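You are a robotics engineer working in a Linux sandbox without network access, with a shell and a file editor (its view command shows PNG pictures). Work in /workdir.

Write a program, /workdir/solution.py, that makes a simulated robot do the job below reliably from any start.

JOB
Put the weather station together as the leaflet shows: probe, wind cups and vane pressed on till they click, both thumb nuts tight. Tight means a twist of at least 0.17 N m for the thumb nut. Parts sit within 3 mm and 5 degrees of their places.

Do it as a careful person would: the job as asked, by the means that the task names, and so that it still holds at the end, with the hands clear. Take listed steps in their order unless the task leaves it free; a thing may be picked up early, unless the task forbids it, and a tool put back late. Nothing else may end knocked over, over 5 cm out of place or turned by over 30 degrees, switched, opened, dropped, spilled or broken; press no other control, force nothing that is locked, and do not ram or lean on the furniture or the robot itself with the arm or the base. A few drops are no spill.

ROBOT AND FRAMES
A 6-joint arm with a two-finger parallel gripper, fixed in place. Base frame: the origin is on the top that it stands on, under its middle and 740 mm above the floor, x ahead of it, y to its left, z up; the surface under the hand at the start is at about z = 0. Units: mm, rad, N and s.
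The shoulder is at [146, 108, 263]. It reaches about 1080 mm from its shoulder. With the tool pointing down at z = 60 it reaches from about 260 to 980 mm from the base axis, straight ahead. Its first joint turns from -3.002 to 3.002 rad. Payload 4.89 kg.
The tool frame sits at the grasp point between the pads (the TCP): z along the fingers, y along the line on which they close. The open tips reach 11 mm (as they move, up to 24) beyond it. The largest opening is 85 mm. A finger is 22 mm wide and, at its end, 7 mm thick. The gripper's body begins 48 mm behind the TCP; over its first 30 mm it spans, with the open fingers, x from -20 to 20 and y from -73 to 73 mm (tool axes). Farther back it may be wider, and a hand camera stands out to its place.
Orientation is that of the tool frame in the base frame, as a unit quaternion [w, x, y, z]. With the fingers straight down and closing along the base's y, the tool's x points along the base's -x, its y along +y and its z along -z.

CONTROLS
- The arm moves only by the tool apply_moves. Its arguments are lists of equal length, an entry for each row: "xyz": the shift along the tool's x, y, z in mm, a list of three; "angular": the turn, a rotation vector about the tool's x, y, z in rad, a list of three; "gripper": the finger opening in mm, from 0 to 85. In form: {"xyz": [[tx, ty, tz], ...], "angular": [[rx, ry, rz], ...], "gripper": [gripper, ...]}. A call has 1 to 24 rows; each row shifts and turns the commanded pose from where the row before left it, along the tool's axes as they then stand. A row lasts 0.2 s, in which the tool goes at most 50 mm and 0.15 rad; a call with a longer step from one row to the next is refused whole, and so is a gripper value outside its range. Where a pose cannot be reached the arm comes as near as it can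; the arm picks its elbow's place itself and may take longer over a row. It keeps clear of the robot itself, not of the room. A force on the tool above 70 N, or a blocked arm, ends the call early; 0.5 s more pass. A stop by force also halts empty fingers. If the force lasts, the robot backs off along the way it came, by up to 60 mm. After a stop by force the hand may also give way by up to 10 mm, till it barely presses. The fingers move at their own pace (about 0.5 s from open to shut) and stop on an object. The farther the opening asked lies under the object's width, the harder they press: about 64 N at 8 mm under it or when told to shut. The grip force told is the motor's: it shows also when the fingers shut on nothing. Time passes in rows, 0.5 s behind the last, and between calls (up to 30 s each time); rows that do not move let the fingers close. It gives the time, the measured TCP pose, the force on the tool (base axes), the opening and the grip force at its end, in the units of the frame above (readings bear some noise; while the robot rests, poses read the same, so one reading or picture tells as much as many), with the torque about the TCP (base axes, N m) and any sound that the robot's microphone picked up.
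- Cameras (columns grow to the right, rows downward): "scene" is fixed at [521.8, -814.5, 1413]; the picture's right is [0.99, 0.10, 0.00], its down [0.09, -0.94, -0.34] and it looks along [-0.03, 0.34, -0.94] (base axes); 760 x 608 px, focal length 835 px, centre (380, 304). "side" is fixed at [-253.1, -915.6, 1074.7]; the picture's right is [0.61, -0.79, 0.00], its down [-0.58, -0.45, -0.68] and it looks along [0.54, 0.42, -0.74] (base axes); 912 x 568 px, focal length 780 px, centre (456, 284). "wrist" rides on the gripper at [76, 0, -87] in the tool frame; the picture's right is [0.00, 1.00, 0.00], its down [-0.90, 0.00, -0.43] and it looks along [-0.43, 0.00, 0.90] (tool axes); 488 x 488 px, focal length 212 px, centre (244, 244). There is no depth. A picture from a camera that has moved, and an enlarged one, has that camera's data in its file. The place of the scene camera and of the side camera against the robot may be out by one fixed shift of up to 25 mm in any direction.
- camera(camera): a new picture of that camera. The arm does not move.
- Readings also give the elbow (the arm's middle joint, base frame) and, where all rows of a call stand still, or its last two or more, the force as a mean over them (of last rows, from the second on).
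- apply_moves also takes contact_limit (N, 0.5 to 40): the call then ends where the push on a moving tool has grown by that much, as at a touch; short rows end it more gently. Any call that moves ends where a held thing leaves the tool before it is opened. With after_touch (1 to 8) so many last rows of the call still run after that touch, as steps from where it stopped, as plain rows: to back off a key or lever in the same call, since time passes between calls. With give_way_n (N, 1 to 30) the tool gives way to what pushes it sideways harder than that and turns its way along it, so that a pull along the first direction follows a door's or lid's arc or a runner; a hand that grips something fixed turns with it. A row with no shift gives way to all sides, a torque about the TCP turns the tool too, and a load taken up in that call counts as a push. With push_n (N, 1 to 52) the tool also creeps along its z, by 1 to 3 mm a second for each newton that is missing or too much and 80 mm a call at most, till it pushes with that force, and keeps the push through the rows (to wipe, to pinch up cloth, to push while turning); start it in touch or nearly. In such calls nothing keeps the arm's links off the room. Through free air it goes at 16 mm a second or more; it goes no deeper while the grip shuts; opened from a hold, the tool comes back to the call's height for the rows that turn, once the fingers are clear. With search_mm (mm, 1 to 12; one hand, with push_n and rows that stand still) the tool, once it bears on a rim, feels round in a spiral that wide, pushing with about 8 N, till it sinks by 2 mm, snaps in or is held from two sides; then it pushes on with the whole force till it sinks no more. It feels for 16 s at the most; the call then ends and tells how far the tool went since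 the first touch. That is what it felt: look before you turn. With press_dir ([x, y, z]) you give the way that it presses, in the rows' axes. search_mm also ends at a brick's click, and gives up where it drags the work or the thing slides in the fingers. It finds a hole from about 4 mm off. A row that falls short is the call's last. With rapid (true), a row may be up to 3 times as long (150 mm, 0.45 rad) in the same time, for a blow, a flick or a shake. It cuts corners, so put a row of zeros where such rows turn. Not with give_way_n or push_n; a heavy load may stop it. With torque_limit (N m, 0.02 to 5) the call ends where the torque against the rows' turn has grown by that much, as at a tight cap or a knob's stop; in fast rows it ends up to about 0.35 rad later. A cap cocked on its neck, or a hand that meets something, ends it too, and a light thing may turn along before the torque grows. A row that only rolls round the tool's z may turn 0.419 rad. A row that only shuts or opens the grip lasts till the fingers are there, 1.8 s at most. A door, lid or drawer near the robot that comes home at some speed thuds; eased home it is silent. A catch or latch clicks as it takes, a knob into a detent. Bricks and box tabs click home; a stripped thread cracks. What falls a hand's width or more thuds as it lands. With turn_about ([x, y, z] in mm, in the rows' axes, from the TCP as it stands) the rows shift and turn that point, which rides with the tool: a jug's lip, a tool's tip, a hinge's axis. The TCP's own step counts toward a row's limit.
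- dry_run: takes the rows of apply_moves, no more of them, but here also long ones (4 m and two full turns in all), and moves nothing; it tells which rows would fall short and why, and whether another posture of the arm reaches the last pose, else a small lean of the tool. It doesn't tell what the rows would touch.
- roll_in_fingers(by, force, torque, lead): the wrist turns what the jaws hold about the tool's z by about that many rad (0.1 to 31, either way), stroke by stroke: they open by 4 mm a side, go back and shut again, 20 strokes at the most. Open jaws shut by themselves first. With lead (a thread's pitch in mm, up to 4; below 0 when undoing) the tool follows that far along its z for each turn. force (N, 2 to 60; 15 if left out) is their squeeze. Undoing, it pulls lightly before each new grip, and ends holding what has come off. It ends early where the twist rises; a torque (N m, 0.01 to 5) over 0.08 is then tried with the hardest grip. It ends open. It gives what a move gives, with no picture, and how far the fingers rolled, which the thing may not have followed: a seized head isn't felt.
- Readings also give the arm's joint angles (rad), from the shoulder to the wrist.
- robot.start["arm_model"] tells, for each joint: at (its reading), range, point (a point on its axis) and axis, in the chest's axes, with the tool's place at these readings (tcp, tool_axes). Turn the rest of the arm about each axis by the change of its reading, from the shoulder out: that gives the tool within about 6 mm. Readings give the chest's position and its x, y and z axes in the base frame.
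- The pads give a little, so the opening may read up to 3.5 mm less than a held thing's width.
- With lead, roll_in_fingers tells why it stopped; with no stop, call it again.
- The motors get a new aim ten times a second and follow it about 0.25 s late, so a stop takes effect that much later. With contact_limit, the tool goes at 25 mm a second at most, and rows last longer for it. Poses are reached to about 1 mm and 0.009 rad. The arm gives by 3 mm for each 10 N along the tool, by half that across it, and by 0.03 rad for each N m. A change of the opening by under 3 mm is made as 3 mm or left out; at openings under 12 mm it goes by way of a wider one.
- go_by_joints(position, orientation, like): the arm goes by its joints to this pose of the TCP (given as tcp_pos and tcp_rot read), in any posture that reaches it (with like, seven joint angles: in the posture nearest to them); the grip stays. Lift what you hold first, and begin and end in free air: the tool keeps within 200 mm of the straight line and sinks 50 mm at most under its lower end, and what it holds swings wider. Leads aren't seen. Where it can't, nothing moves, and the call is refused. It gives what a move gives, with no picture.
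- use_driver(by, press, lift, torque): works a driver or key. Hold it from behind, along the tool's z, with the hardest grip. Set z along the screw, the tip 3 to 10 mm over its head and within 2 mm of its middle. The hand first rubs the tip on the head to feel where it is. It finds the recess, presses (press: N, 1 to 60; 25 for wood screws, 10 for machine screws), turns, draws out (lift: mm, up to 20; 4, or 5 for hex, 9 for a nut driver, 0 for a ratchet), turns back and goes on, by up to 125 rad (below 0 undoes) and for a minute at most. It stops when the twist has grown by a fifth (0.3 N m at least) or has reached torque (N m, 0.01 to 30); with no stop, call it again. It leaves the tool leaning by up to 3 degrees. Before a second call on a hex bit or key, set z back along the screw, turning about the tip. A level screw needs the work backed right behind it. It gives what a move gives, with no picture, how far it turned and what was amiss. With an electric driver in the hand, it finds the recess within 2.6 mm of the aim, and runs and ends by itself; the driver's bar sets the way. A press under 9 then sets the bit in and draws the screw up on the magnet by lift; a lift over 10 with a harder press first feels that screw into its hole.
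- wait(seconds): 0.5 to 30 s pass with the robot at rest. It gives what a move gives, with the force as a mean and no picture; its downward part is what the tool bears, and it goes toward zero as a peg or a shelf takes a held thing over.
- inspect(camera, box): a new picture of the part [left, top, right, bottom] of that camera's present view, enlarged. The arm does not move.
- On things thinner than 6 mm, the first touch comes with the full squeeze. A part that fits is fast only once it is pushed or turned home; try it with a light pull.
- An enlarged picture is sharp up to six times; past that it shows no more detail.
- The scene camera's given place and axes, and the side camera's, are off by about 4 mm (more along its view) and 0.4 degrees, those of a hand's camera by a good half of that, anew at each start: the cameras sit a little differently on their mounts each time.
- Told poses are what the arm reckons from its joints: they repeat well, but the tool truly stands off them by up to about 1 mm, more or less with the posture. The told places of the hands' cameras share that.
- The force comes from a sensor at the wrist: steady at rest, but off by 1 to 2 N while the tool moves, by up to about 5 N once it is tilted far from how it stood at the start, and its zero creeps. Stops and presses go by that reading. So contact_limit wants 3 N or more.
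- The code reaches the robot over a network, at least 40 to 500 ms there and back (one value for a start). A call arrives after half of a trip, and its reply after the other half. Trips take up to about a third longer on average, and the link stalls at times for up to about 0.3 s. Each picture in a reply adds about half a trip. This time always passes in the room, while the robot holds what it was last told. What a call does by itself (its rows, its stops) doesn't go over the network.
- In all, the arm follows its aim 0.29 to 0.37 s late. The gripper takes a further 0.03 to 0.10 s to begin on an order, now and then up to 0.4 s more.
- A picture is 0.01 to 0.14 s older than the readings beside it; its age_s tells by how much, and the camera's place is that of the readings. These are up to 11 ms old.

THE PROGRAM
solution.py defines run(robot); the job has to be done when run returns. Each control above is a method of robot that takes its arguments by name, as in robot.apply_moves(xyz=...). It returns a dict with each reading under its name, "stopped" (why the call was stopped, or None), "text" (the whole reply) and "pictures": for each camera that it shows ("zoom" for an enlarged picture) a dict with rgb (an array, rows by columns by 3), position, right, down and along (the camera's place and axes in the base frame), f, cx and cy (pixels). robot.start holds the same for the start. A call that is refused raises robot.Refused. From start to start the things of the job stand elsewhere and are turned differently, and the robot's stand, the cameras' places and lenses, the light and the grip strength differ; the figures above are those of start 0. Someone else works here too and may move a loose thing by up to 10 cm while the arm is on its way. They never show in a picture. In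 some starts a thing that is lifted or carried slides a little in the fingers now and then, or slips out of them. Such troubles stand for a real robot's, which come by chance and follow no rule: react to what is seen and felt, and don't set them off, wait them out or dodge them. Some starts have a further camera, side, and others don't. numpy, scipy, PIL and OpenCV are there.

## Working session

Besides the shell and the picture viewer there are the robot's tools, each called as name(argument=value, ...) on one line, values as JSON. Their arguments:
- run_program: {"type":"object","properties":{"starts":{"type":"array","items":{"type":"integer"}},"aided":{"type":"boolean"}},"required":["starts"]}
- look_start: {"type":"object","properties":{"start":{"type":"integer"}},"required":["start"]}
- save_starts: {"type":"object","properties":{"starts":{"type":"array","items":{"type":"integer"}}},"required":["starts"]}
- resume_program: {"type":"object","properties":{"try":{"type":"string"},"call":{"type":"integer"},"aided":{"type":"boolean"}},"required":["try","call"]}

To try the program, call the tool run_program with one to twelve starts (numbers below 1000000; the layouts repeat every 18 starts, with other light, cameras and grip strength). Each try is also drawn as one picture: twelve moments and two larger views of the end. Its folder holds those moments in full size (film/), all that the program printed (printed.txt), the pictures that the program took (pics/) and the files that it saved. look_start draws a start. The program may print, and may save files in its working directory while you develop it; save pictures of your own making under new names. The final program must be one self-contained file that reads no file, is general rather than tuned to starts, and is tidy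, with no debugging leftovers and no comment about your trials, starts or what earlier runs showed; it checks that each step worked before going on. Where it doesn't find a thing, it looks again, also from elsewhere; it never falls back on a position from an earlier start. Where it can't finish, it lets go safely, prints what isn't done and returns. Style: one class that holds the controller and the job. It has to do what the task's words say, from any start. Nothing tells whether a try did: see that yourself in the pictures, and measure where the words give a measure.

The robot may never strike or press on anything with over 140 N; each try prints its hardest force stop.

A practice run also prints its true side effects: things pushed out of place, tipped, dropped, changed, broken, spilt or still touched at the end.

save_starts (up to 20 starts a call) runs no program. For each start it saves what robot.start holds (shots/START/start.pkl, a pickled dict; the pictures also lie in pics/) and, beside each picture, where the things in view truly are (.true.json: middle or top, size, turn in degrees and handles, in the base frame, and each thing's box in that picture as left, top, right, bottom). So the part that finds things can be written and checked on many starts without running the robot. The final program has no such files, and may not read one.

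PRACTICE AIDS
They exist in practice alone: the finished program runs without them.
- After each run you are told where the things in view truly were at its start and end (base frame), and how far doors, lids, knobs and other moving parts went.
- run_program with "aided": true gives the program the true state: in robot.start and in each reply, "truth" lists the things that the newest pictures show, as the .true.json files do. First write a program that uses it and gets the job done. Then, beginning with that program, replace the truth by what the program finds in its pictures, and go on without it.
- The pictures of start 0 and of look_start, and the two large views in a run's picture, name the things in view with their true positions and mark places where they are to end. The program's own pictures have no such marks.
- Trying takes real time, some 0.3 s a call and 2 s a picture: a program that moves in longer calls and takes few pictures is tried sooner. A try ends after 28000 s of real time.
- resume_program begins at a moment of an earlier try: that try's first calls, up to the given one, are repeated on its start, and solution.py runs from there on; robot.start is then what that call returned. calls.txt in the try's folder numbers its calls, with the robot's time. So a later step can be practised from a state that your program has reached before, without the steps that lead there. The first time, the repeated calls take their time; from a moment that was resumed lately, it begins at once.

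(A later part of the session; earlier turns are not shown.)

```bash
cd /workdir && ls . dev dev/src* && wc -l dev/src/* && cat dev/mk.sh
```

```text
.:
__pycache__
dev
pics
runs
shots
solution.py
start0

dev:
col.py
col2.py
d1.py
d2.py
d3.py
d4.py
d5.py
d6.py
d7.py
d8.py
dims.py
drop.py
drop2.py
e1.py
e10.py
e2.py
e3.py
e4.py
e5.py
e6.py
e7.py
e8.py
e9.py
fix0.pkl
fm.py
hooks.py
lib0.py
load.py
mk.sh
mkscenes.py
mont.py
resume.txt
scenes.pkl
sm.py
src
src_027
src_043
st.py
sub.py
t_arm.py
t_col.py
t_det.py
t_fall.py
t_leaf.py
t_nut.py
t_pl.py
t_plan.py
tri.py
view

dev/src:
10_geom.py
20_parts.py
25_arm.py
30_vision.py
40_detect.py
50_plan.py
60_ctrl.py

dev/src_027:
10_geom.py
20_parts.py
25_arm.py
30_vision.py
40_detect.py
50_plan.py
60_ctrl.py

dev/src_043:
10_geom.py
20_parts.py
25_arm.py
30_vision.py
40_detect.py
50_plan.py
60_ctrl.py
  211 dev/src/10_geom.py
  157 dev/src/20_parts.py
  115 dev/src/25_arm.py
  113 dev/src/30_vision.py
  174 dev/src/40_detect.py
  118 dev/src/50_plan.py
  927 dev/src/60_ctrl.py
 1815 total
#!/bin/sh
cd /workdir; cat dev/src/*.py $* > solution.py; python3 -m py_compile solution.py
```

```bash
cd /workdir && sed -n 1,330p dev/src/60_ctrl.py
```

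```text
# ---------------------------------------------------------------- the controller

APPROACH, SAFE_HEIGHT, WIDE_OPEN = 45, 400, 85
NUT_TORQUE, THREAD_PITCH, PRESS_FORCE = .26, 1, 52
MOST_LEAN = (.05, .05, .075)
SOCKET_PLAY = np.vstack([COMPASS[::4] * .02, COMPASS[::2] * .05, COMPASS * .085, COMPASS * .12])
FIXED, CONVINCING, CERTAIN = 1e-5, .36, .5
STATION_SHIFT, LEANING, MOST_SLANT = 42, 1.2, 1.74


class Assembler:
    """Drives the robot through the job. A step that goes wrong raises RuntimeError and is tried anew."""

    def __init__(self, robot):
        self.robot, self.done = robot, 0
        self.troubles = (RuntimeError, ValueError, robot.Refused)
        self.clicked = self.leaflet_measured = self.sparing_leaflet = False
        self.note(robot.start)
        self.opening = WIDE_OPEN
        self.lenses = {name: make_view(robot.start["pictures"][name]) for name in ("wrist", "scene")}
        self.mount = inverse(self.tool) @ self.lenses["wrist"].told
        self.fixes = {name: np.eye(4) for name in self.lenses}
        self.station = self.leaflet = self.leaflet_home = self.held = self.overview = self.fallen = None
        self.station_shift = np.zeros(3)
        self.things, self.fitted, self.bearings, self.mishaps, self.leads = [], [], [], [], []

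    # ------------------------------------------------------------ moving

    def note(self, reply):
        self.tool = pose(reply["tcp_pos"], Rotation.from_quat(np.roll(reply["tcp_rot"], -1)).as_rotvec())
        self.joints = np.delete(reply["joint angles"], 2)
        self.width, self.force = reply["gripper_width"], np.array(reply["ft_force"])
        self.clicked |= any(sound in str(reply.get("heard")) for sound in ("snap", "click"))
        return reply

    def send(self, *poses, **options):
        """Moves the tool along straight lines through these poses; tells whether a touch ended the move."""
        path = [self.tool]
        for goal in poses:
            start = path[-1]
            count = int(max(apart(start, goal) / 45, norm(turn_of(inverse(start) @ goal)) / .14)) + 1
            path += [between(start, goal, (k + 1) / count) for k in range(count)]
        rows = [inverse(a) @ b for a, b in zip(path, path[1:])]
        for first in range(0, len(rows), 24):
            batch = rows[first:first + 24]
            reply = self.note(self.robot.apply_moves(
                xyz=[row[:3, 3].round(3).tolist() for row in batch],
                angular=[turn_of(row).round(5).tolist() for row in batch],
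                gripper=[float(self.opening)] * len(batch), **options))
            if reply["stopped"]:
                if "contact_limit" in options and "as much as was asked" in reply["stopped"]:
                    return True
                raise RuntimeError(reply["stopped"])
        return False

    def settle(self, goal, tolerance=.35):
        """Corrects the tool's pose until it reads as the goal."""
        for _ in range(5):
            miss = self.tool[:3, 3] - goal[:3, 3]
            if norm(miss * (1, 1, .4)) < tolerance and norm(turn_of(inverse(goal) @ self.tool)) < .008:
                return
            self.send(goal, goal)

    def set_fingers(self, opening):
        if opening != self.opening:
            self.opening = opening
            self.send(*[self.tool] * 4)

    def held_thing(self):
        return thing_at(self.held.kind, self.tool @ self.held.frame)

    def table(self):
        """The height of the table top as the arm reckons it."""
        return self.station.frame[2, 3] if self.station else 0

    def built(self):
        """The station with what is fitted to it."""
        if not self.station:
            return []
        return [self.station] + [thing_at(each.kind, self.station.frame @ each.frame) for each in self.fitted]

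    def obstacles(self, without=None):
        solids = STAND + shape_of(*self.built(), *(thing for thing in self.things if thing is not without))
        return solids + (grown(shape_of(self.leaflet), 3) if self.leaflet else [])

    def room(self, path, opening, solids, load=None, margins=None):
        """The narrowest gap that the hand, its load and the arm leave at these joint angles."""
        if any(joints is None for joints in path):
            return -99.
        hand = hand_balls(round(opening))
        if load:
            hand = np.vstack([hand, dots(load) + (0, 0, 0, 1)])
        spheres = np.vstack([np.vstack([moved(links(joints)[-1], hand) + (0, 0, 0, margin),
                                        arm_balls(joints) + (0, 0, 0, margin / 2)])
                             for joints, margin in zip(path, margins or [0] * len(path))])
        heights = spheres[:, 2] - spheres[:, 3] - self.table()
        return min(clearance(spheres, solids), heights[(spheres[:, 3] > 7) | (heights < 0)].min())

    def route(self, goal):
        """Joint angles along a free way to the goal, as low as may be, or None."""
        end, solids, opening = joints_for(goal), self.obstacles(), self.width
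        if self.room([end], opening, solids, self.held) < 1:
            return None
        least = min(1, self.room([self.joints], opening, solids, self.held) - 2)
        for berth, stops in product((18, 5), detours(self.tool, goal, self.held)):
            if any(joints is None for joints in stops):
                continue
            path = sweep([self.joints, *stops, end])
            tools = [links(joints)[-1] for joints in path]
            margins = [berth * min(1, apart(tool, tools[0]) / 90, apart(tool, goal) / 90) for tool in tools]
            if self.room(path, opening, solids, self.held, margins) > least:
                return path
        return None

    def travel(self, goal):
        """Goes to the goal through free air; tells whether there was a way."""
        path = self.route(goal)
        if path is None:
            return False
        model_error = self.tool[:3, 3] - links(self.joints)[-1][:3, 3]
        tools = [pose(model_error * (1 - k / len(path))) @ links(joints)[-1] for k, joints in enumerate(path)]
        if self.leaflet and shoulder_gap([joints[0] for joints in path], shape_of(self.leaflet)) < 0:
            if self.sparing_leaflet:
                return False
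            self.leaflet_measured = False
        self.send(*tools[1:], goal)
        if apart(self.tool, goal) > 12:
            raise RuntimeError("the arm did not get where it was sent")
        return True

    def wariness(self, tool):
        """A cost for tool poses like those in which something has gone wrong."""
        return sum(2 for bad in self.mishaps if apart(tool, bad) < 70 and norm(turn_of(inverse(bad) @ tool)) < .3)

    def travel_to_any(self, choices, suits=lambda goal: True):
        """Goes to the cheapest of these (pose, cost) choices that suits and can be reached."""
        ranked = [(cost + np.abs(joints - self.joints)[[0, 3, 4, 5]].sum() / 3 + strain(joints) + self.wariness(goal), k, goal)
                  for k, (goal, cost) in enumerate(choices) if (joints := joints_for(goal)) is not None]
        return any(map(self.travel, islice((goal for cost, _, goal in sorted(ranked) if cost < 99 and suits(goal)), 30)))

    # ------------------------------------------------------------ looking

    def look(self, camera="wrist", points=None):
        """A new picture, enlarged round these points if any are given, with the robot marked in it."""
        if points is None:
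            picture = self.robot.camera(camera=camera)["pictures"][camera]
        else:
            lens = self.lenses[camera]
            pixels = project(lens, points, self.tool @ self.mount @ self.fixes[camera])
            limit = np.array(lens.rgb.shape[1::-1])
            size = int(np.clip(np.ptp(pixels, axis=0).max() + 14, limit.max() / 6 + 1, limit.min()))
            corner = np.clip((pixels.min(0) + pixels.max(0) - size) / 2, 0, limit - size).astype(int)
            picture = self.robot.inspect(camera=camera, box=np.r_[corner, corner + size].tolist())["pictures"]["zoom"]
        view = make_view(picture, self.fixes[camera])
        view.hiders = placed(self.tool, hand_shape(self.width))
        if camera == "wrist":
            blank_out(view, np.zeros((0, 4)), view.hiders)
        else:
            body = np.vstack([arm_balls(self.joints), moved(self.tool, hand_balls(WIDE_OPEN))])
            blank_out(view, body + (0, 0, 0, 14 if self.station else 26), STAND)
        return view

    def look_down_at(self, point, distance, past=()):
        """Takes the hand camera to where it sees a point past the stand, the leaflet and these things, if it can."""
        hiders = STAND + shape_of(*past, *([self.leaflet] if self.leaflet else []))

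        def unhidden(tool):
            return clearance(balls(point, carry(tool, CAMERA[:3, 3]), (3, 30), 80), hiders) > 0

        return self.travel_to_any(viewpoints(point, distance), unhidden)

    def look_closely(self, thing):
        return self.look("wrist", carry(thing.frame, PARTS[thing.kind].points))

    def measure(self, thing, views, slack, turning=True):
        """Refines where a thing stands, known to `slack` mm; tells whether the views show it there."""
        others = [each for each in self.built() + self.things if apart(each.frame, thing.frame) > .01]
        others = shape_of(*others, *([self.held_thing()] if self.held else []))
        model, pivot, start = PARTS[thing.kind], pose(middle_of(thing)), thing.frame
        spread = (slack, slack, FIXED, FIXED, FIXED)
        if thing.kind == "vane" and lean_of(start) > 1:
            spread = (slack, slack, .15, .04, .04)
        elif askew(start):
            pivot, spread = pose(start[:3, 3]), slack * np.array([.5, .5, FIXED, .025, .025])

        def posed(values):
            frame = nudged(start, pivot, values)
            return grounded(model, frame, lowest(model, start)) if askew(start) else frame

        values, thing.score = fit_edges([altered(view, hiders=view.hiders + others) for view in views], model.shape,
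                                        lambda v, seen: (posed(v), seen.frame),
                                        (*spread, slack / model.radius if turning else FIXED), slack)
        if thing.score > CONVINCING:
            thing.frame = posed(values)
        return thing.score > CONVINCING

    def measure_among(self, thing, views, starts, slack):
        """Measures a thing from each of these (pose, handicap) starts and keeps the best; tells whether that convinces."""
        results = []
        for start, handicap in starts:
            thing.frame = start
            self.measure(thing, views, slack)
            results.append((thing.score - handicap, thing.score, thing.frame))
        _, thing.score, thing.frame = max(results, key=lambda result: result[0])
        return thing.score > CONVINCING

    def measure_fallen(self, thing, floor):
        """Finds out from two sides how a thing has landed; tells whether that is certain."""
        views = [self.look_closely(thing)]
        if self.travel_to_any(each for each in viewpoints(middle_of(thing), 210) if lean_of(each[0]) < PI - .45):
            views.append(self.look_closely(thing))
        for slack in (5, 2):
            self.measure_among(thing, views, landings(thing, floor), slack)
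        return thing.score > CERTAIN

    def update_things(self, view, centre, radius):
        """Replaces what is known of the loose things round a point by what this view shows."""
        blank_out(view, np.zeros((0, 4)), shape_of(*self.built()) + (shape_of(self.leaflet)[:1] if self.leaflet else []))
        kinds = sorted({"holder", *(step.kind for step in STEPS[self.done:])})
        found = detect(view, kinds, centre, radius, fallen=self.fallen, floor=self.table())
        bare = colour_maps(view)["table"] > 0

        def superseded(old):
            covered = outline(view, old)
            return (covered.any() and bare[covered].mean() > .6) or any(
                (covered & outline(view, new)).sum() > .25 * covered.sum() > 0 for new in found)

        self.things = [old for old in self.things if old.kind in kinds and not superseded(old)] + found
        return found

    def survey(self):
        """Puts a scene picture together from two with the arm in different places."""
        if self.tool[2, 3] < 150:
            self.travel_to_any((raised(self.tool, height), -height / 100) for height in (100, 200))
        view = self.look("scene")
        if not self.bearings:
            sighted = detect(view, ["station", "plate", "vane", "funnel", "wheel"], SHOULDER * (1, 1, 0), 1050)
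            self.bearings = [np.arctan2(*(middle_of(each) - SHOULDER)[1::-1]) for each in sighted if each.score > .55]
            self.bearings = self.bearings or [self.joints[0] + .3]
        asides = []
        for bearing in np.linspace(min(self.bearings), max(self.bearings), 7):
            goal = spin(Z, bearing) @ pose((440, 0, SAFE_HEIGHT)) @ DOWN
            goal[:2, 3] += SHOULDER[:2]
            trial = altered(view, shown=np.ones_like(view.shown))
            blank_out(trial, arm_balls(joints_for(goal)) + (0, 0, 0, 30), [])
            asides.append((goal, 400 * np.mean((trial.shown + view.shown) == 0)))
        self.travel_to_any(asides)
        second = self.look("scene")
        view.rgb = np.where(second.shown[..., None] > 0, second.rgb, view.rgb)
        view.shown, view.hiders = np.maximum(view.shown, second.shown), []
        view.bare = colour_maps(view)["table"] > 0
        self.overview = view
        return view

    def find_station(self):
        """Finds the station in the scene camera, then measures it with the hand camera."""
        self.station = None
        for _ in range(3):
            view = self.survey()
            for rough in detect(view, ["station"], SHOULDER * (1, 1, 0), 1050)[:2]:
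                self.leaflet = self.leaflet or self.find_leaflet(view, rough)
                if self.look_down_at(middle_of(rough), 400):
                    close = self.look()
                    for station in detect(close, ["station"], middle_of(rough), 130)[:1]:
                        if self.measure(station, [close], 5):
                            self.station = station
                            return rough
        raise RuntimeError("the station is not to be seen")

    @staticmethod
    def find_leaflet(view, station):
        view = altered(view, shown=view.shown.copy())
        blank_out(view, np.zeros((0, 4)), shape_of(station))

        def faces_station(frame):
            away = (frame[:3, 3] - middle_of(station))[:2]
            return norm(away) > 140 and unit(away) @ frame[:2, 1] > .7

        best = None
        for leaflet in detect(view, ["leaflet"], middle_of(station), 540, faces_station):
            start = leaflet.frame
            values, share = fit_edges([view], PARTS["leaflet"].shape, lambda v, seen: (nudged(start, start, v), seen.frame),
                                      (15, 15, 1, 1e-3, 1e-3, .1), 16)
            if not best or leaflet.score + share > best.score:
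                best = thing_at("leaflet", nudged(start, start, values) if share > .3 else start, leaflet.score + share)
        return best

    def check_leaflet(self):
        """Measures the leaflet with the hand camera, since the arm passes closely over it; tells whether it could."""
        known, seen, self.leaflet_measured = self.leaflet, None, True
        if known and self.look_down_at(carry(known.frame, (0, -70, 190)), 400):
            view = self.look()
            found = detect(view, ["leaflet"], middle_of(known), 150, lambda frame: frame[:3, 0] @ known.frame[:3, 0] > .8)
            seen = next((each for each in found + [known] if self.measure(each, [view], 12)), None)
        self.leaflet, self.leaflet_measured = seen or known, True
        return seen is not None

    def slide_leaflet(self, goal):
        """Takes the leaflet by its upper edge and slides it to a place."""
        if self.leaflet_home is None:
            self.leaflet_home = self.leaflet.frame[:3, 3]
        edge = self.leaflet.frame @ BOARD @ pose((0, 156, -1.5))
        self.slide(self.leaflet, [edge @ pose(X * along, X * PI / 2) @ spin(Y, lean) @ spin(Z, turn)
                                  for along, lean, turn in product((0, 60), (0, .4, -.4), (0, PI))],
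                   44, (goal - self.leaflet.frame[:3, 3]) * (1, 1, 0))
        if not self.check_leaflet() or norm((goal - self.leaflet.frame[:3, 3])[:2]) > 15:
            raise RuntimeError("the leaflet did not go where it was slid")

    def clear_shoulder(self):
        """Slides the leaflet aside, for the time being, if it stands where the shoulder's housing would sweep it off."""
        def gap(shift):
            return shoulder_gap(np.arange(-2, 1.2, .04), placed(pose(shift), shape_of(self.leaflet)))

        view = self.look("scene")
        for rough in detect(view, ["station"], SHOULDER * (1, 1, 0), 1050)[:1]:
            self.leaflet = self.find_leaflet(view, rough)
        self.sparing_leaflet = True
        with suppress(*self.troubles):
            if self.leaflet and gap(0 * X) < 15 and self.check_leaflet() and gap(0 * X) < -4:
                far = next((far for far in range(15, 120, 5) if gap(aside(self.leaflet) * far) > 12), 120)
                self.slide_leaflet(self.leaflet.frame[:3, 3] + aside(self.leaflet) * far)
        self.sparing_leaflet = False
        self.leaflet = self.leaflet if self.leaflet_measured else None

    def calibrate(self):
        """Measures the station, and the hand camera's true place on the gripper, in views from all sides."""
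        views, start = [], self.station.frame
        first = yaw_of(self.tool @ DOWN) + self.joints[5]
```

```bash
cd /workdir && sed -n 330,640p dev/src/60_ctrl.py
```

```text
        first = yaw_of(self.tool @ DOWN) + self.joints[5]
        for x, turn, lean in ((40, 2.4, 0), (40, 1.6, .6), (SPEED_X + 20, .8, 0), (40, .8, 0), (40, 0, .6),
                              (VANE_X - 20, -.8, 0), (40, -.8, 0), (40, -1.6, .6), (40, -2.4, 0)):
            points = carry(start, list(product((x - 75, x + 75), (-45, 45), (50, ROD_TOP))))
            facing = spin(Z, first + turn) @ spin(Y, -lean) @ DOWN
            if any(self.travel(facing_point(facing, points.mean(0), distance)) for distance in (215, 260)):
                views.append(self.look("wrist", points))
                views[-1].hiders += shape_of(*self.built()[1:])
        if len(views) < 3:
            raise RuntimeError("the hand cannot get round the station")
        values, share = fit_edges(views, PARTS["station"].shape,
                                  lambda v, seen: (nudged(start, start, v), seen.told @ pose(v[6:9], v[9:])),
                                  (4, 4, 2, FIXED, FIXED, .02, 2.5, 2.5, 4, .005, .005, .005), 6)
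        if share < CONVINCING:
            raise RuntimeError("the views of the station do not agree")
        self.station.frame, self.fixes["wrist"] = nudged(start, start, values), pose(values[6:9], values[9:])

    def register_overview(self, rough):
        """Corrects the scene camera's place so that it shows the station where it truly is."""
        view = self.overview
        start = pose((middle_of(self.station) - middle_of(rough)) * (1, 1, 0)) @ view.frame
        values, share = fit_edges([view], PARTS["station"].shape, lambda v, seen: (self.station.frame, pose(v) @ start),
                                  (4, 4, 12), 6)
        view.frame = pose(values) @ start if share > .3 else start
        self.fixes["scene"] = inverse(view.told) @ view.frame

    def take_stock(self):
        """Measures the station and the cameras, and notes the loose things; tells whether it could."""
        try:
            rough = self.find_station()
            self.calibrate()
        except self.troubles as error:
            print(f"station: {error}")
            return False
        self.register_overview(rough)
        if not self.leaflet_measured:
            self.leaflet = self.find_leaflet(self.overview, self.station)
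        self.update_things(self.overview, middle_of(self.station), 900)
        return True

    def prepare(self):
        self.send(raised(self.tool, max(0, SAFE_HEIGHT - self.tool[2, 3])))
        self.clear_shoulder()
        if not any(self.take_stock() for _ in range(3)):
            raise RuntimeError("the station could not be measured")

    def sight(self, kind, point):
        """Looks round a point on the table or on the station; returns the nearest loose thing of this kind, if any."""
        aloft = point[2] > ALOFT
        floor = point[2] if aloft else self.table()
        if not self.look_down_at(np.append(point[:2], floor + 8), 270, [] if aloft else [self.station]):
            return None
        self.set_fingers(WIDE_OPEN)
        if aloft:
            self.things = [thing for thing in self.things if foot_of(thing)[2] < ALOFT]
            found = [thing for thing in detect(self.look(), [kind], point, 75, fallen=kind, floor=floor)
                     if all(norm(middle_of(thing) - middle_of(part)) > 8 for part in self.built()[1:])]
        else:
            found = [thing for thing in self.update_things(self.look(), point, 190) if thing.kind == kind]
        for thing in sorted(found, key=lambda thing: norm(middle_of(thing) - point)):
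            if aloft or kind == self.fallen:
                if self.measure_fallen(thing, floor):
                    self.things += [thing] if aloft else []
                    return thing
            elif self.measure(thing, [self.look_closely(thing)], 3):
                return thing
        return None

    def perches(self):
        """Points on the level parts of the station where a falling thing may come to lie."""
        stack = max([DECK] + [part.frame[2, 3] + (PLATE_HEIGHT + PARTS[part.kind].top) / 2
                              for part in self.fitted if part.kind in ("plate", "lid")])
        return list(carry(self.station.frame, [(0, 0, stack), (-60, 0, BEAM_TOP), (45, 0, BEAM_TOP), (150, 0, BEAM_TOP)]))

    def note_fall(self, thing):
        """Notes that a thing has fallen from this pose, and where to look for it first."""
        point, self.fallen = middle_of(thing), thing.kind
        self.leads = [perch for perch in self.perches() if norm((perch - point)[:2]) < 110 and perch[2] < point[2]]
        self.leads.append(point * (1, 1, 0))

    def bare_table(self, point, radius):
        """What share of a ring round a point the scene camera has shown as bare table."""
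        pixels = project(self.overview, point + COMPASS * radius).astype(int)
        pixels = pixels[in_picture(self.overview, pixels)]
        return self.overview.bare[pixels[:, 1], pixels[:, 0]].sum() / len(COMPASS)

    def places_for(self, kind):
        """The points round which to look for a loose thing: where it fell, where it was seen, then everywhere."""
        while self.leads:
            yield self.leads.pop(0)
        for again in (False, True):
            if again:
                self.update_things(self.survey(), middle_of(self.station), 900)
            guesses = [thing for thing in self.things if thing.kind == kind]
            yield from map(foot_of, sorted(guesses, key=lambda thing: remoteness(middle_of(thing)) / 10 - thing.score))
        yield from carry(self.station.frame, [X * (SPEED_X - 16), X * (VANE_X + 16)])
        yield from self.perches() if kind == self.fallen else ()
        round_about = carry(self.station.frame, list(product((40, -200, 280, -440, 520), (-130, 130), [0])))
        yield from (spot for spot in round_about if self.bare_table(spot, 90) > .3)

    def find(self, kind):
        """A loose thing of this kind, measured closely."""
        for point in self.places_for(kind):
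            if thing := self.sight(kind, point):
                return thing
        raise RuntimeError(f"no loose {kind} is to be seen")

    # ------------------------------------------------------------ taking things

    def plan(self, thing, targets, rise):
        """The best way to take a thing and bring it down, from `rise` above, to one of these (pose, cost) targets."""
        width, solids = PARTS[thing.kind].width, self.obstacles(without=thing)
        beside = solids + shape_of(thing)

        @by_pose
        def unease(tool):
            return strain(joints_for(tool)) + self.wariness(tool)

        @by_pose
        def taking(tool):
            path = [joints_for(backed(tool, distance)) for distance in (0, 15, 30, APPROACH)]
            return min((crowding(self.room(path, width + spare, beside)) + cost + strain(path[-1]), width + spare)
                       for spare, cost in ((18, 0), (10, .3)))

        @by_pose
        def setting(tool):
            path = [joints_for(backed(tool, distance)) for distance in (20, APPROACH)]
            path += [joints_for(raised(tool, height)) for height in np.arange(0, rise + 55, 10)]
            return crowding(min(self.room(path, width + spare, solids) for spare in (0, 10))) + strain(path[-1])

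        frames, costs, options = np.array([frame for frame, _ in targets]), np.array([cost for _, cost in targets]), []
        floor = foot_of(thing)[2] + 1 if foot_of(thing)[2] > ALOFT else self.table()
        for tool, pick_cost in grasps(thing, floor, firm=rise > 0) if targets else ():
            ends = frames @ inverse(thing.frame) @ tool
            slants = np.arccos(np.clip(-ends[:, 2, 2], -1, 1))
            totals = costs + pick_cost + unease(tool) + 3 * slants ** 2 + .5 * (ends[:, 2, 0] > .3)
            options += [(totals[k], tool, ends[k], frames[k]) for k in np.flatnonzero((slants < MOST_SLANT) & (totals < 50))]
        best, least = None, 50
        for cost, tool, end, target in sorted(options, key=lambda option: option[0]):
            if cost > least - .1:
                break
            if (cost := cost + taking(tool)[0]) < least and (cost := cost + unease(end)) < least:
                if (cost := cost + setting(end)) < least:
                    best, least = SimpleNamespace(grasp=inverse(thing.frame) @ tool, opening=taking(tool)[1], target=target), cost
        return best

    def pick(self, thing, plan):
        """Takes the thing as planned, lifts it a little and measures how it sits in the fingers."""
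        model = PARTS[thing.kind]
        self.set_fingers(plan.opening)
        if not self.travel(backed(thing.frame @ plan.grasp, APPROACH)):
            self.mishaps.append(thing.frame @ plan.grasp)
            raise RuntimeError(f"there is no free way to the {thing.kind}")
        if not self.measure(thing, [self.look_closely(thing)], 1.5):
            raise RuntimeError(f"the {thing.kind} is no longer where it was")
        goal = thing.frame @ plan.grasp
        self.send(backed(goal, 22))
        self.send(backed(goal, 4), contact_limit=6)
        if apart(self.tool, goal) < 7:
            self.settle(backed(goal, 3), .5)
            self.send(goal, contact_limit=6)
        if apart(self.tool, goal) > 2.5:
            self.send(backed(goal, APPROACH))
            raise RuntimeError(f"the fingers met something on their way to the {thing.kind}")
        self.set_fingers(model.width - 7)
        if not -4 < self.width - model.width < 2:
            self.set_fingers(plan.opening)
            self.send(backed(goal, APPROACH))
            raise RuntimeError(f"the fingers did not close on the {thing.kind}")
        self.things = [other for other in self.things if other is not thing]
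        self.overview.bare |= cv2.dilate(outline(self.overview, thing).astype(np.uint8), np.ones((9, 9))) > 0
        self.held = thing_at(thing.kind, inverse(self.tool) @ thing.frame, 0)
        self.held.frame[1, 3] -= carry(self.held.frame, Z * model.pinch)[1]
        floor = foot_of(thing)[2]
        self.send(raised(self.tool, ROD_TOP + 2 - floor if floor > ALOFT else 2), contact_limit=10)
        self.send(backed(self.tool, APPROACH))
        self.measure_held()

    def measure_held(self):
        """Measures how the held thing sits in the fingers, searching more widely where it seems to have slid."""
        model, known = PARTS[self.held.kind], self.held.frame
        if self.width < model.width - 4.5:
            raise RuntimeError(f"the {self.held.kind} has slipped out of the fingers")
        view = self.look_closely(self.held_thing())
        view.hiders = view.hiders + shape_of(*self.built())
        pivot = pose(carry(known, Z * model.pinch))

        def refit(start, slack, freedom=1.):
            values, share = fit_edges([view], model.shape, lambda v, seen: (self.tool @ nudged(start, pivot, v), seen.frame),
                                      freedom * np.array([slack, .3, slack / 2, .01, slack / 40, slack / 120]), slack)
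            return thing_at(self.held.kind, nudged(start, pivot, values), share)

        best = refit(known, 1.8)
        if self.held.score:
            unmoved = refit(known, 1, FIXED)
            best = unmoved if unmoved.score > best.score - .12 else best
        if best.score < .55:
            slid = max((refit(nudged(known, pivot, (x, 0, z, 0, tilt, 0)), 4)
                        for x, z, tilt in product((-5, 0, 5), (0, 6), (-.2, 0, .2))), key=lambda found: found.score)
            best = slid if slid.score > best.score + .2 else best
        if best.score < CONVINCING:
            raise RuntimeError(f"the {self.held.kind} does not sit in the fingers as it should")
        self.held = best

    def drag(self, thing):
        """Slides a thing toward open table with the shut finger tips pressed on its top; tells whether there was a way."""
        solids, body = self.obstacles(without=thing), dots(thing)
        middle = np.append(middle_of(thing)[:2], body[:, 2].max())
        beside_bore = thing.frame[:3, 1] * 22 * (thing.kind == "plate")
        shifts = []
        for shift in np.vstack([COMPASS * 70, COMPASS * 130]):
            gaps = [clearance(moved(pose(shift * share), body), solids) for share in np.linspace(0, 1, 7)]
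            if min(gaps) > min(3, gaps[0] - 1):
                shifts.append((remoteness(middle + shift) - gaps[-1] / 40, shift))
        self.set_fingers(0)
        for _, shift in sorted(shifts, key=lambda each: each[0])[:8]:
            def free(goal):
                path = [joints_for(pose(shift * share - Z * 25) @ goal) for share in np.linspace(0, 1, 7)]
                return self.room(path, 0, solids) > 2 and max(map(strain, path)) < 99

            spot = middle + beside_bore * np.sign(beside_bore @ shift)
            if self.travel_to_any(((raised(tool, 25), cost) for tool, cost in fingertip_poses(spot)), free):
                if not (self.measure(thing, [self.look_closely(thing)], 3) and self.send(raised(self.tool, -35), contact_limit=3)):
                    raise RuntimeError(f"the {thing.kind} is no longer where it was")
                self.send(*(pose(shift * k / 12) @ self.tool for k in range(1, 13)),
                          push_n=5, press_dir=(-self.tool[2, :3]).tolist())
                thing.frame = pose(shift) @ thing.frame
                self.send(raised(self.tool, 40))
                return True
        return False

    def slide(self, thing, grips, opening, shift):
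        """Takes a big thing by one of these grips and slides it along the table."""
        solids = self.obstacles()

        def free(goal):
            return self.room([joints_for(backed(goal, -depth)) for depth in range(0, 91, 15)], opening, solids) > 3

        self.set_fingers(opening)
        if not self.travel_to_any(((backed(grip, 90), k / 20) for k, grip in enumerate(grips)), free):
            raise RuntimeError(f"the fingers cannot get at the {thing.kind}")
        above = self.tool
        if self.send(backed(above, -90), contact_limit=6):
            self.send(above)
            raise RuntimeError(f"the fingers met something on their way to the {thing.kind}")
        self.set_fingers(0)
        self.send(*(pose(shift * k / 12) @ self.tool for k in range(1, 13)))
        thing.frame = pose(shift) @ thing.frame
        self.set_fingers(opening)
        self.send(backed(self.tool, 90))

    def slide_station(self, shift):
        """Takes the station by its beam and slides it along the table."""
        frame, opening = self.station.frame, BEAM_WIDTH + 16
        if clearance(moved(pose(shift), dots(self.station)), shape_of(*self.things)) < 2:
            raise RuntimeError("there is no room to slide the station")
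        self.slide(self.station, [frame @ pose((along, 0, 34 + tip_reach(opening)), Z * turn) @ spin(Y, lean) @ DOWN
                                  for lean, along, turn in product((0, .25, -.25), (-60, 42.5, 145), (0, PI))], opening, shift)
        self.station_shift = self.station_shift + shift
        self.calibrate()

    def uncover(self, thing):
        """Slides the station a little off a thing that lies under one of its beam's ends."""
        x, y, _ = carry(inverse(self.station.frame), middle_of(thing))
        if abs(y) > 50 or not SPEED_X - 85 < x < VANE_X + 85 or norm(self.station_shift) > 2.5 * STATION_SHIFT:
            raise RuntimeError(f"the fingers cannot get at the {thing.kind}")
        self.slide_station(self.station.frame[:3, 0] * STATION_SHIFT * np.sign(RAIN_X - x))

    def make_way(self, step, thing):
        """Slides the leaflet aside, for the time being, if it keeps the arm from a thing; tells whether it did."""
        known = self.leaflet
        for far in (50, 90) if known else ():
            self.leaflet = shifted = altered(known, frame=pose(aside(known) * far) @ known.frame)
            helps = self.plan(thing, self.seats(step), step.rise) or self.plan(thing, self.parking(thing.kind), 0)
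            self.leaflet = known
            if helps and clearance(dots(self.station), shape_of(shifted)) > 5:
                self.slide_leaflet(shifted.frame[:3, 3])
                return True
        return False

    def holding_at(self, frame):
        """The tool pose that puts the held thing in this pose."""
        return frame @ inverse(self.held.frame)

    def let_go(self):
        """Opens the fingers and draws them back; returns the thing where it was left."""
        thing, self.held = self.held_thing(), None
        self.set_fingers(PARTS[thing.kind].width + 10)
        self.send(backed(self.tool, APPROACH))
        return thing

    def parking(self, kind, as_fallen=True):
        """The poses in which a thing can be left on bare table in easy reach, with a cost for each.

        One that has landed upside down is left leaning, so that it tips over the right way, or else as it is.
        """
        model, solids, spots = PARTS[kind], self.obstacles(), []
        rests = [(rest, 0) for rest in model.rests]
        for fall in model.falls if kind == self.fallen else ():
            if lean_of(fall) < 2:
                rests.append((fall, 0))
            else:
                rests += [(grounded(model, spin(X, LEANING), drop), drop / 10) for drop in (0, 25)] + [(fall, 18)] * as_fallen
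        for x, y in product(range(-480, 570, 40), range(-240, 250, 40)):
            spot = carry(self.station.frame, (x, y, 0))
            if remoteness(spot) < 2.5 and self.bare_table(spot, model.radius + 25) > .9:
                gap = clearance(balls(spot, spot + Z * 60, model.radius + 30, 3), solids)
                spots.append((remoteness(spot) + norm(spot - self.tool[:3, 3]) / 400 - gap / 15 + 3, x, y, gap))
        chosen = []
        for cost, x, y, gap in sorted(spots):
            spot = self.station.frame @ pose((x, y, 0))
```

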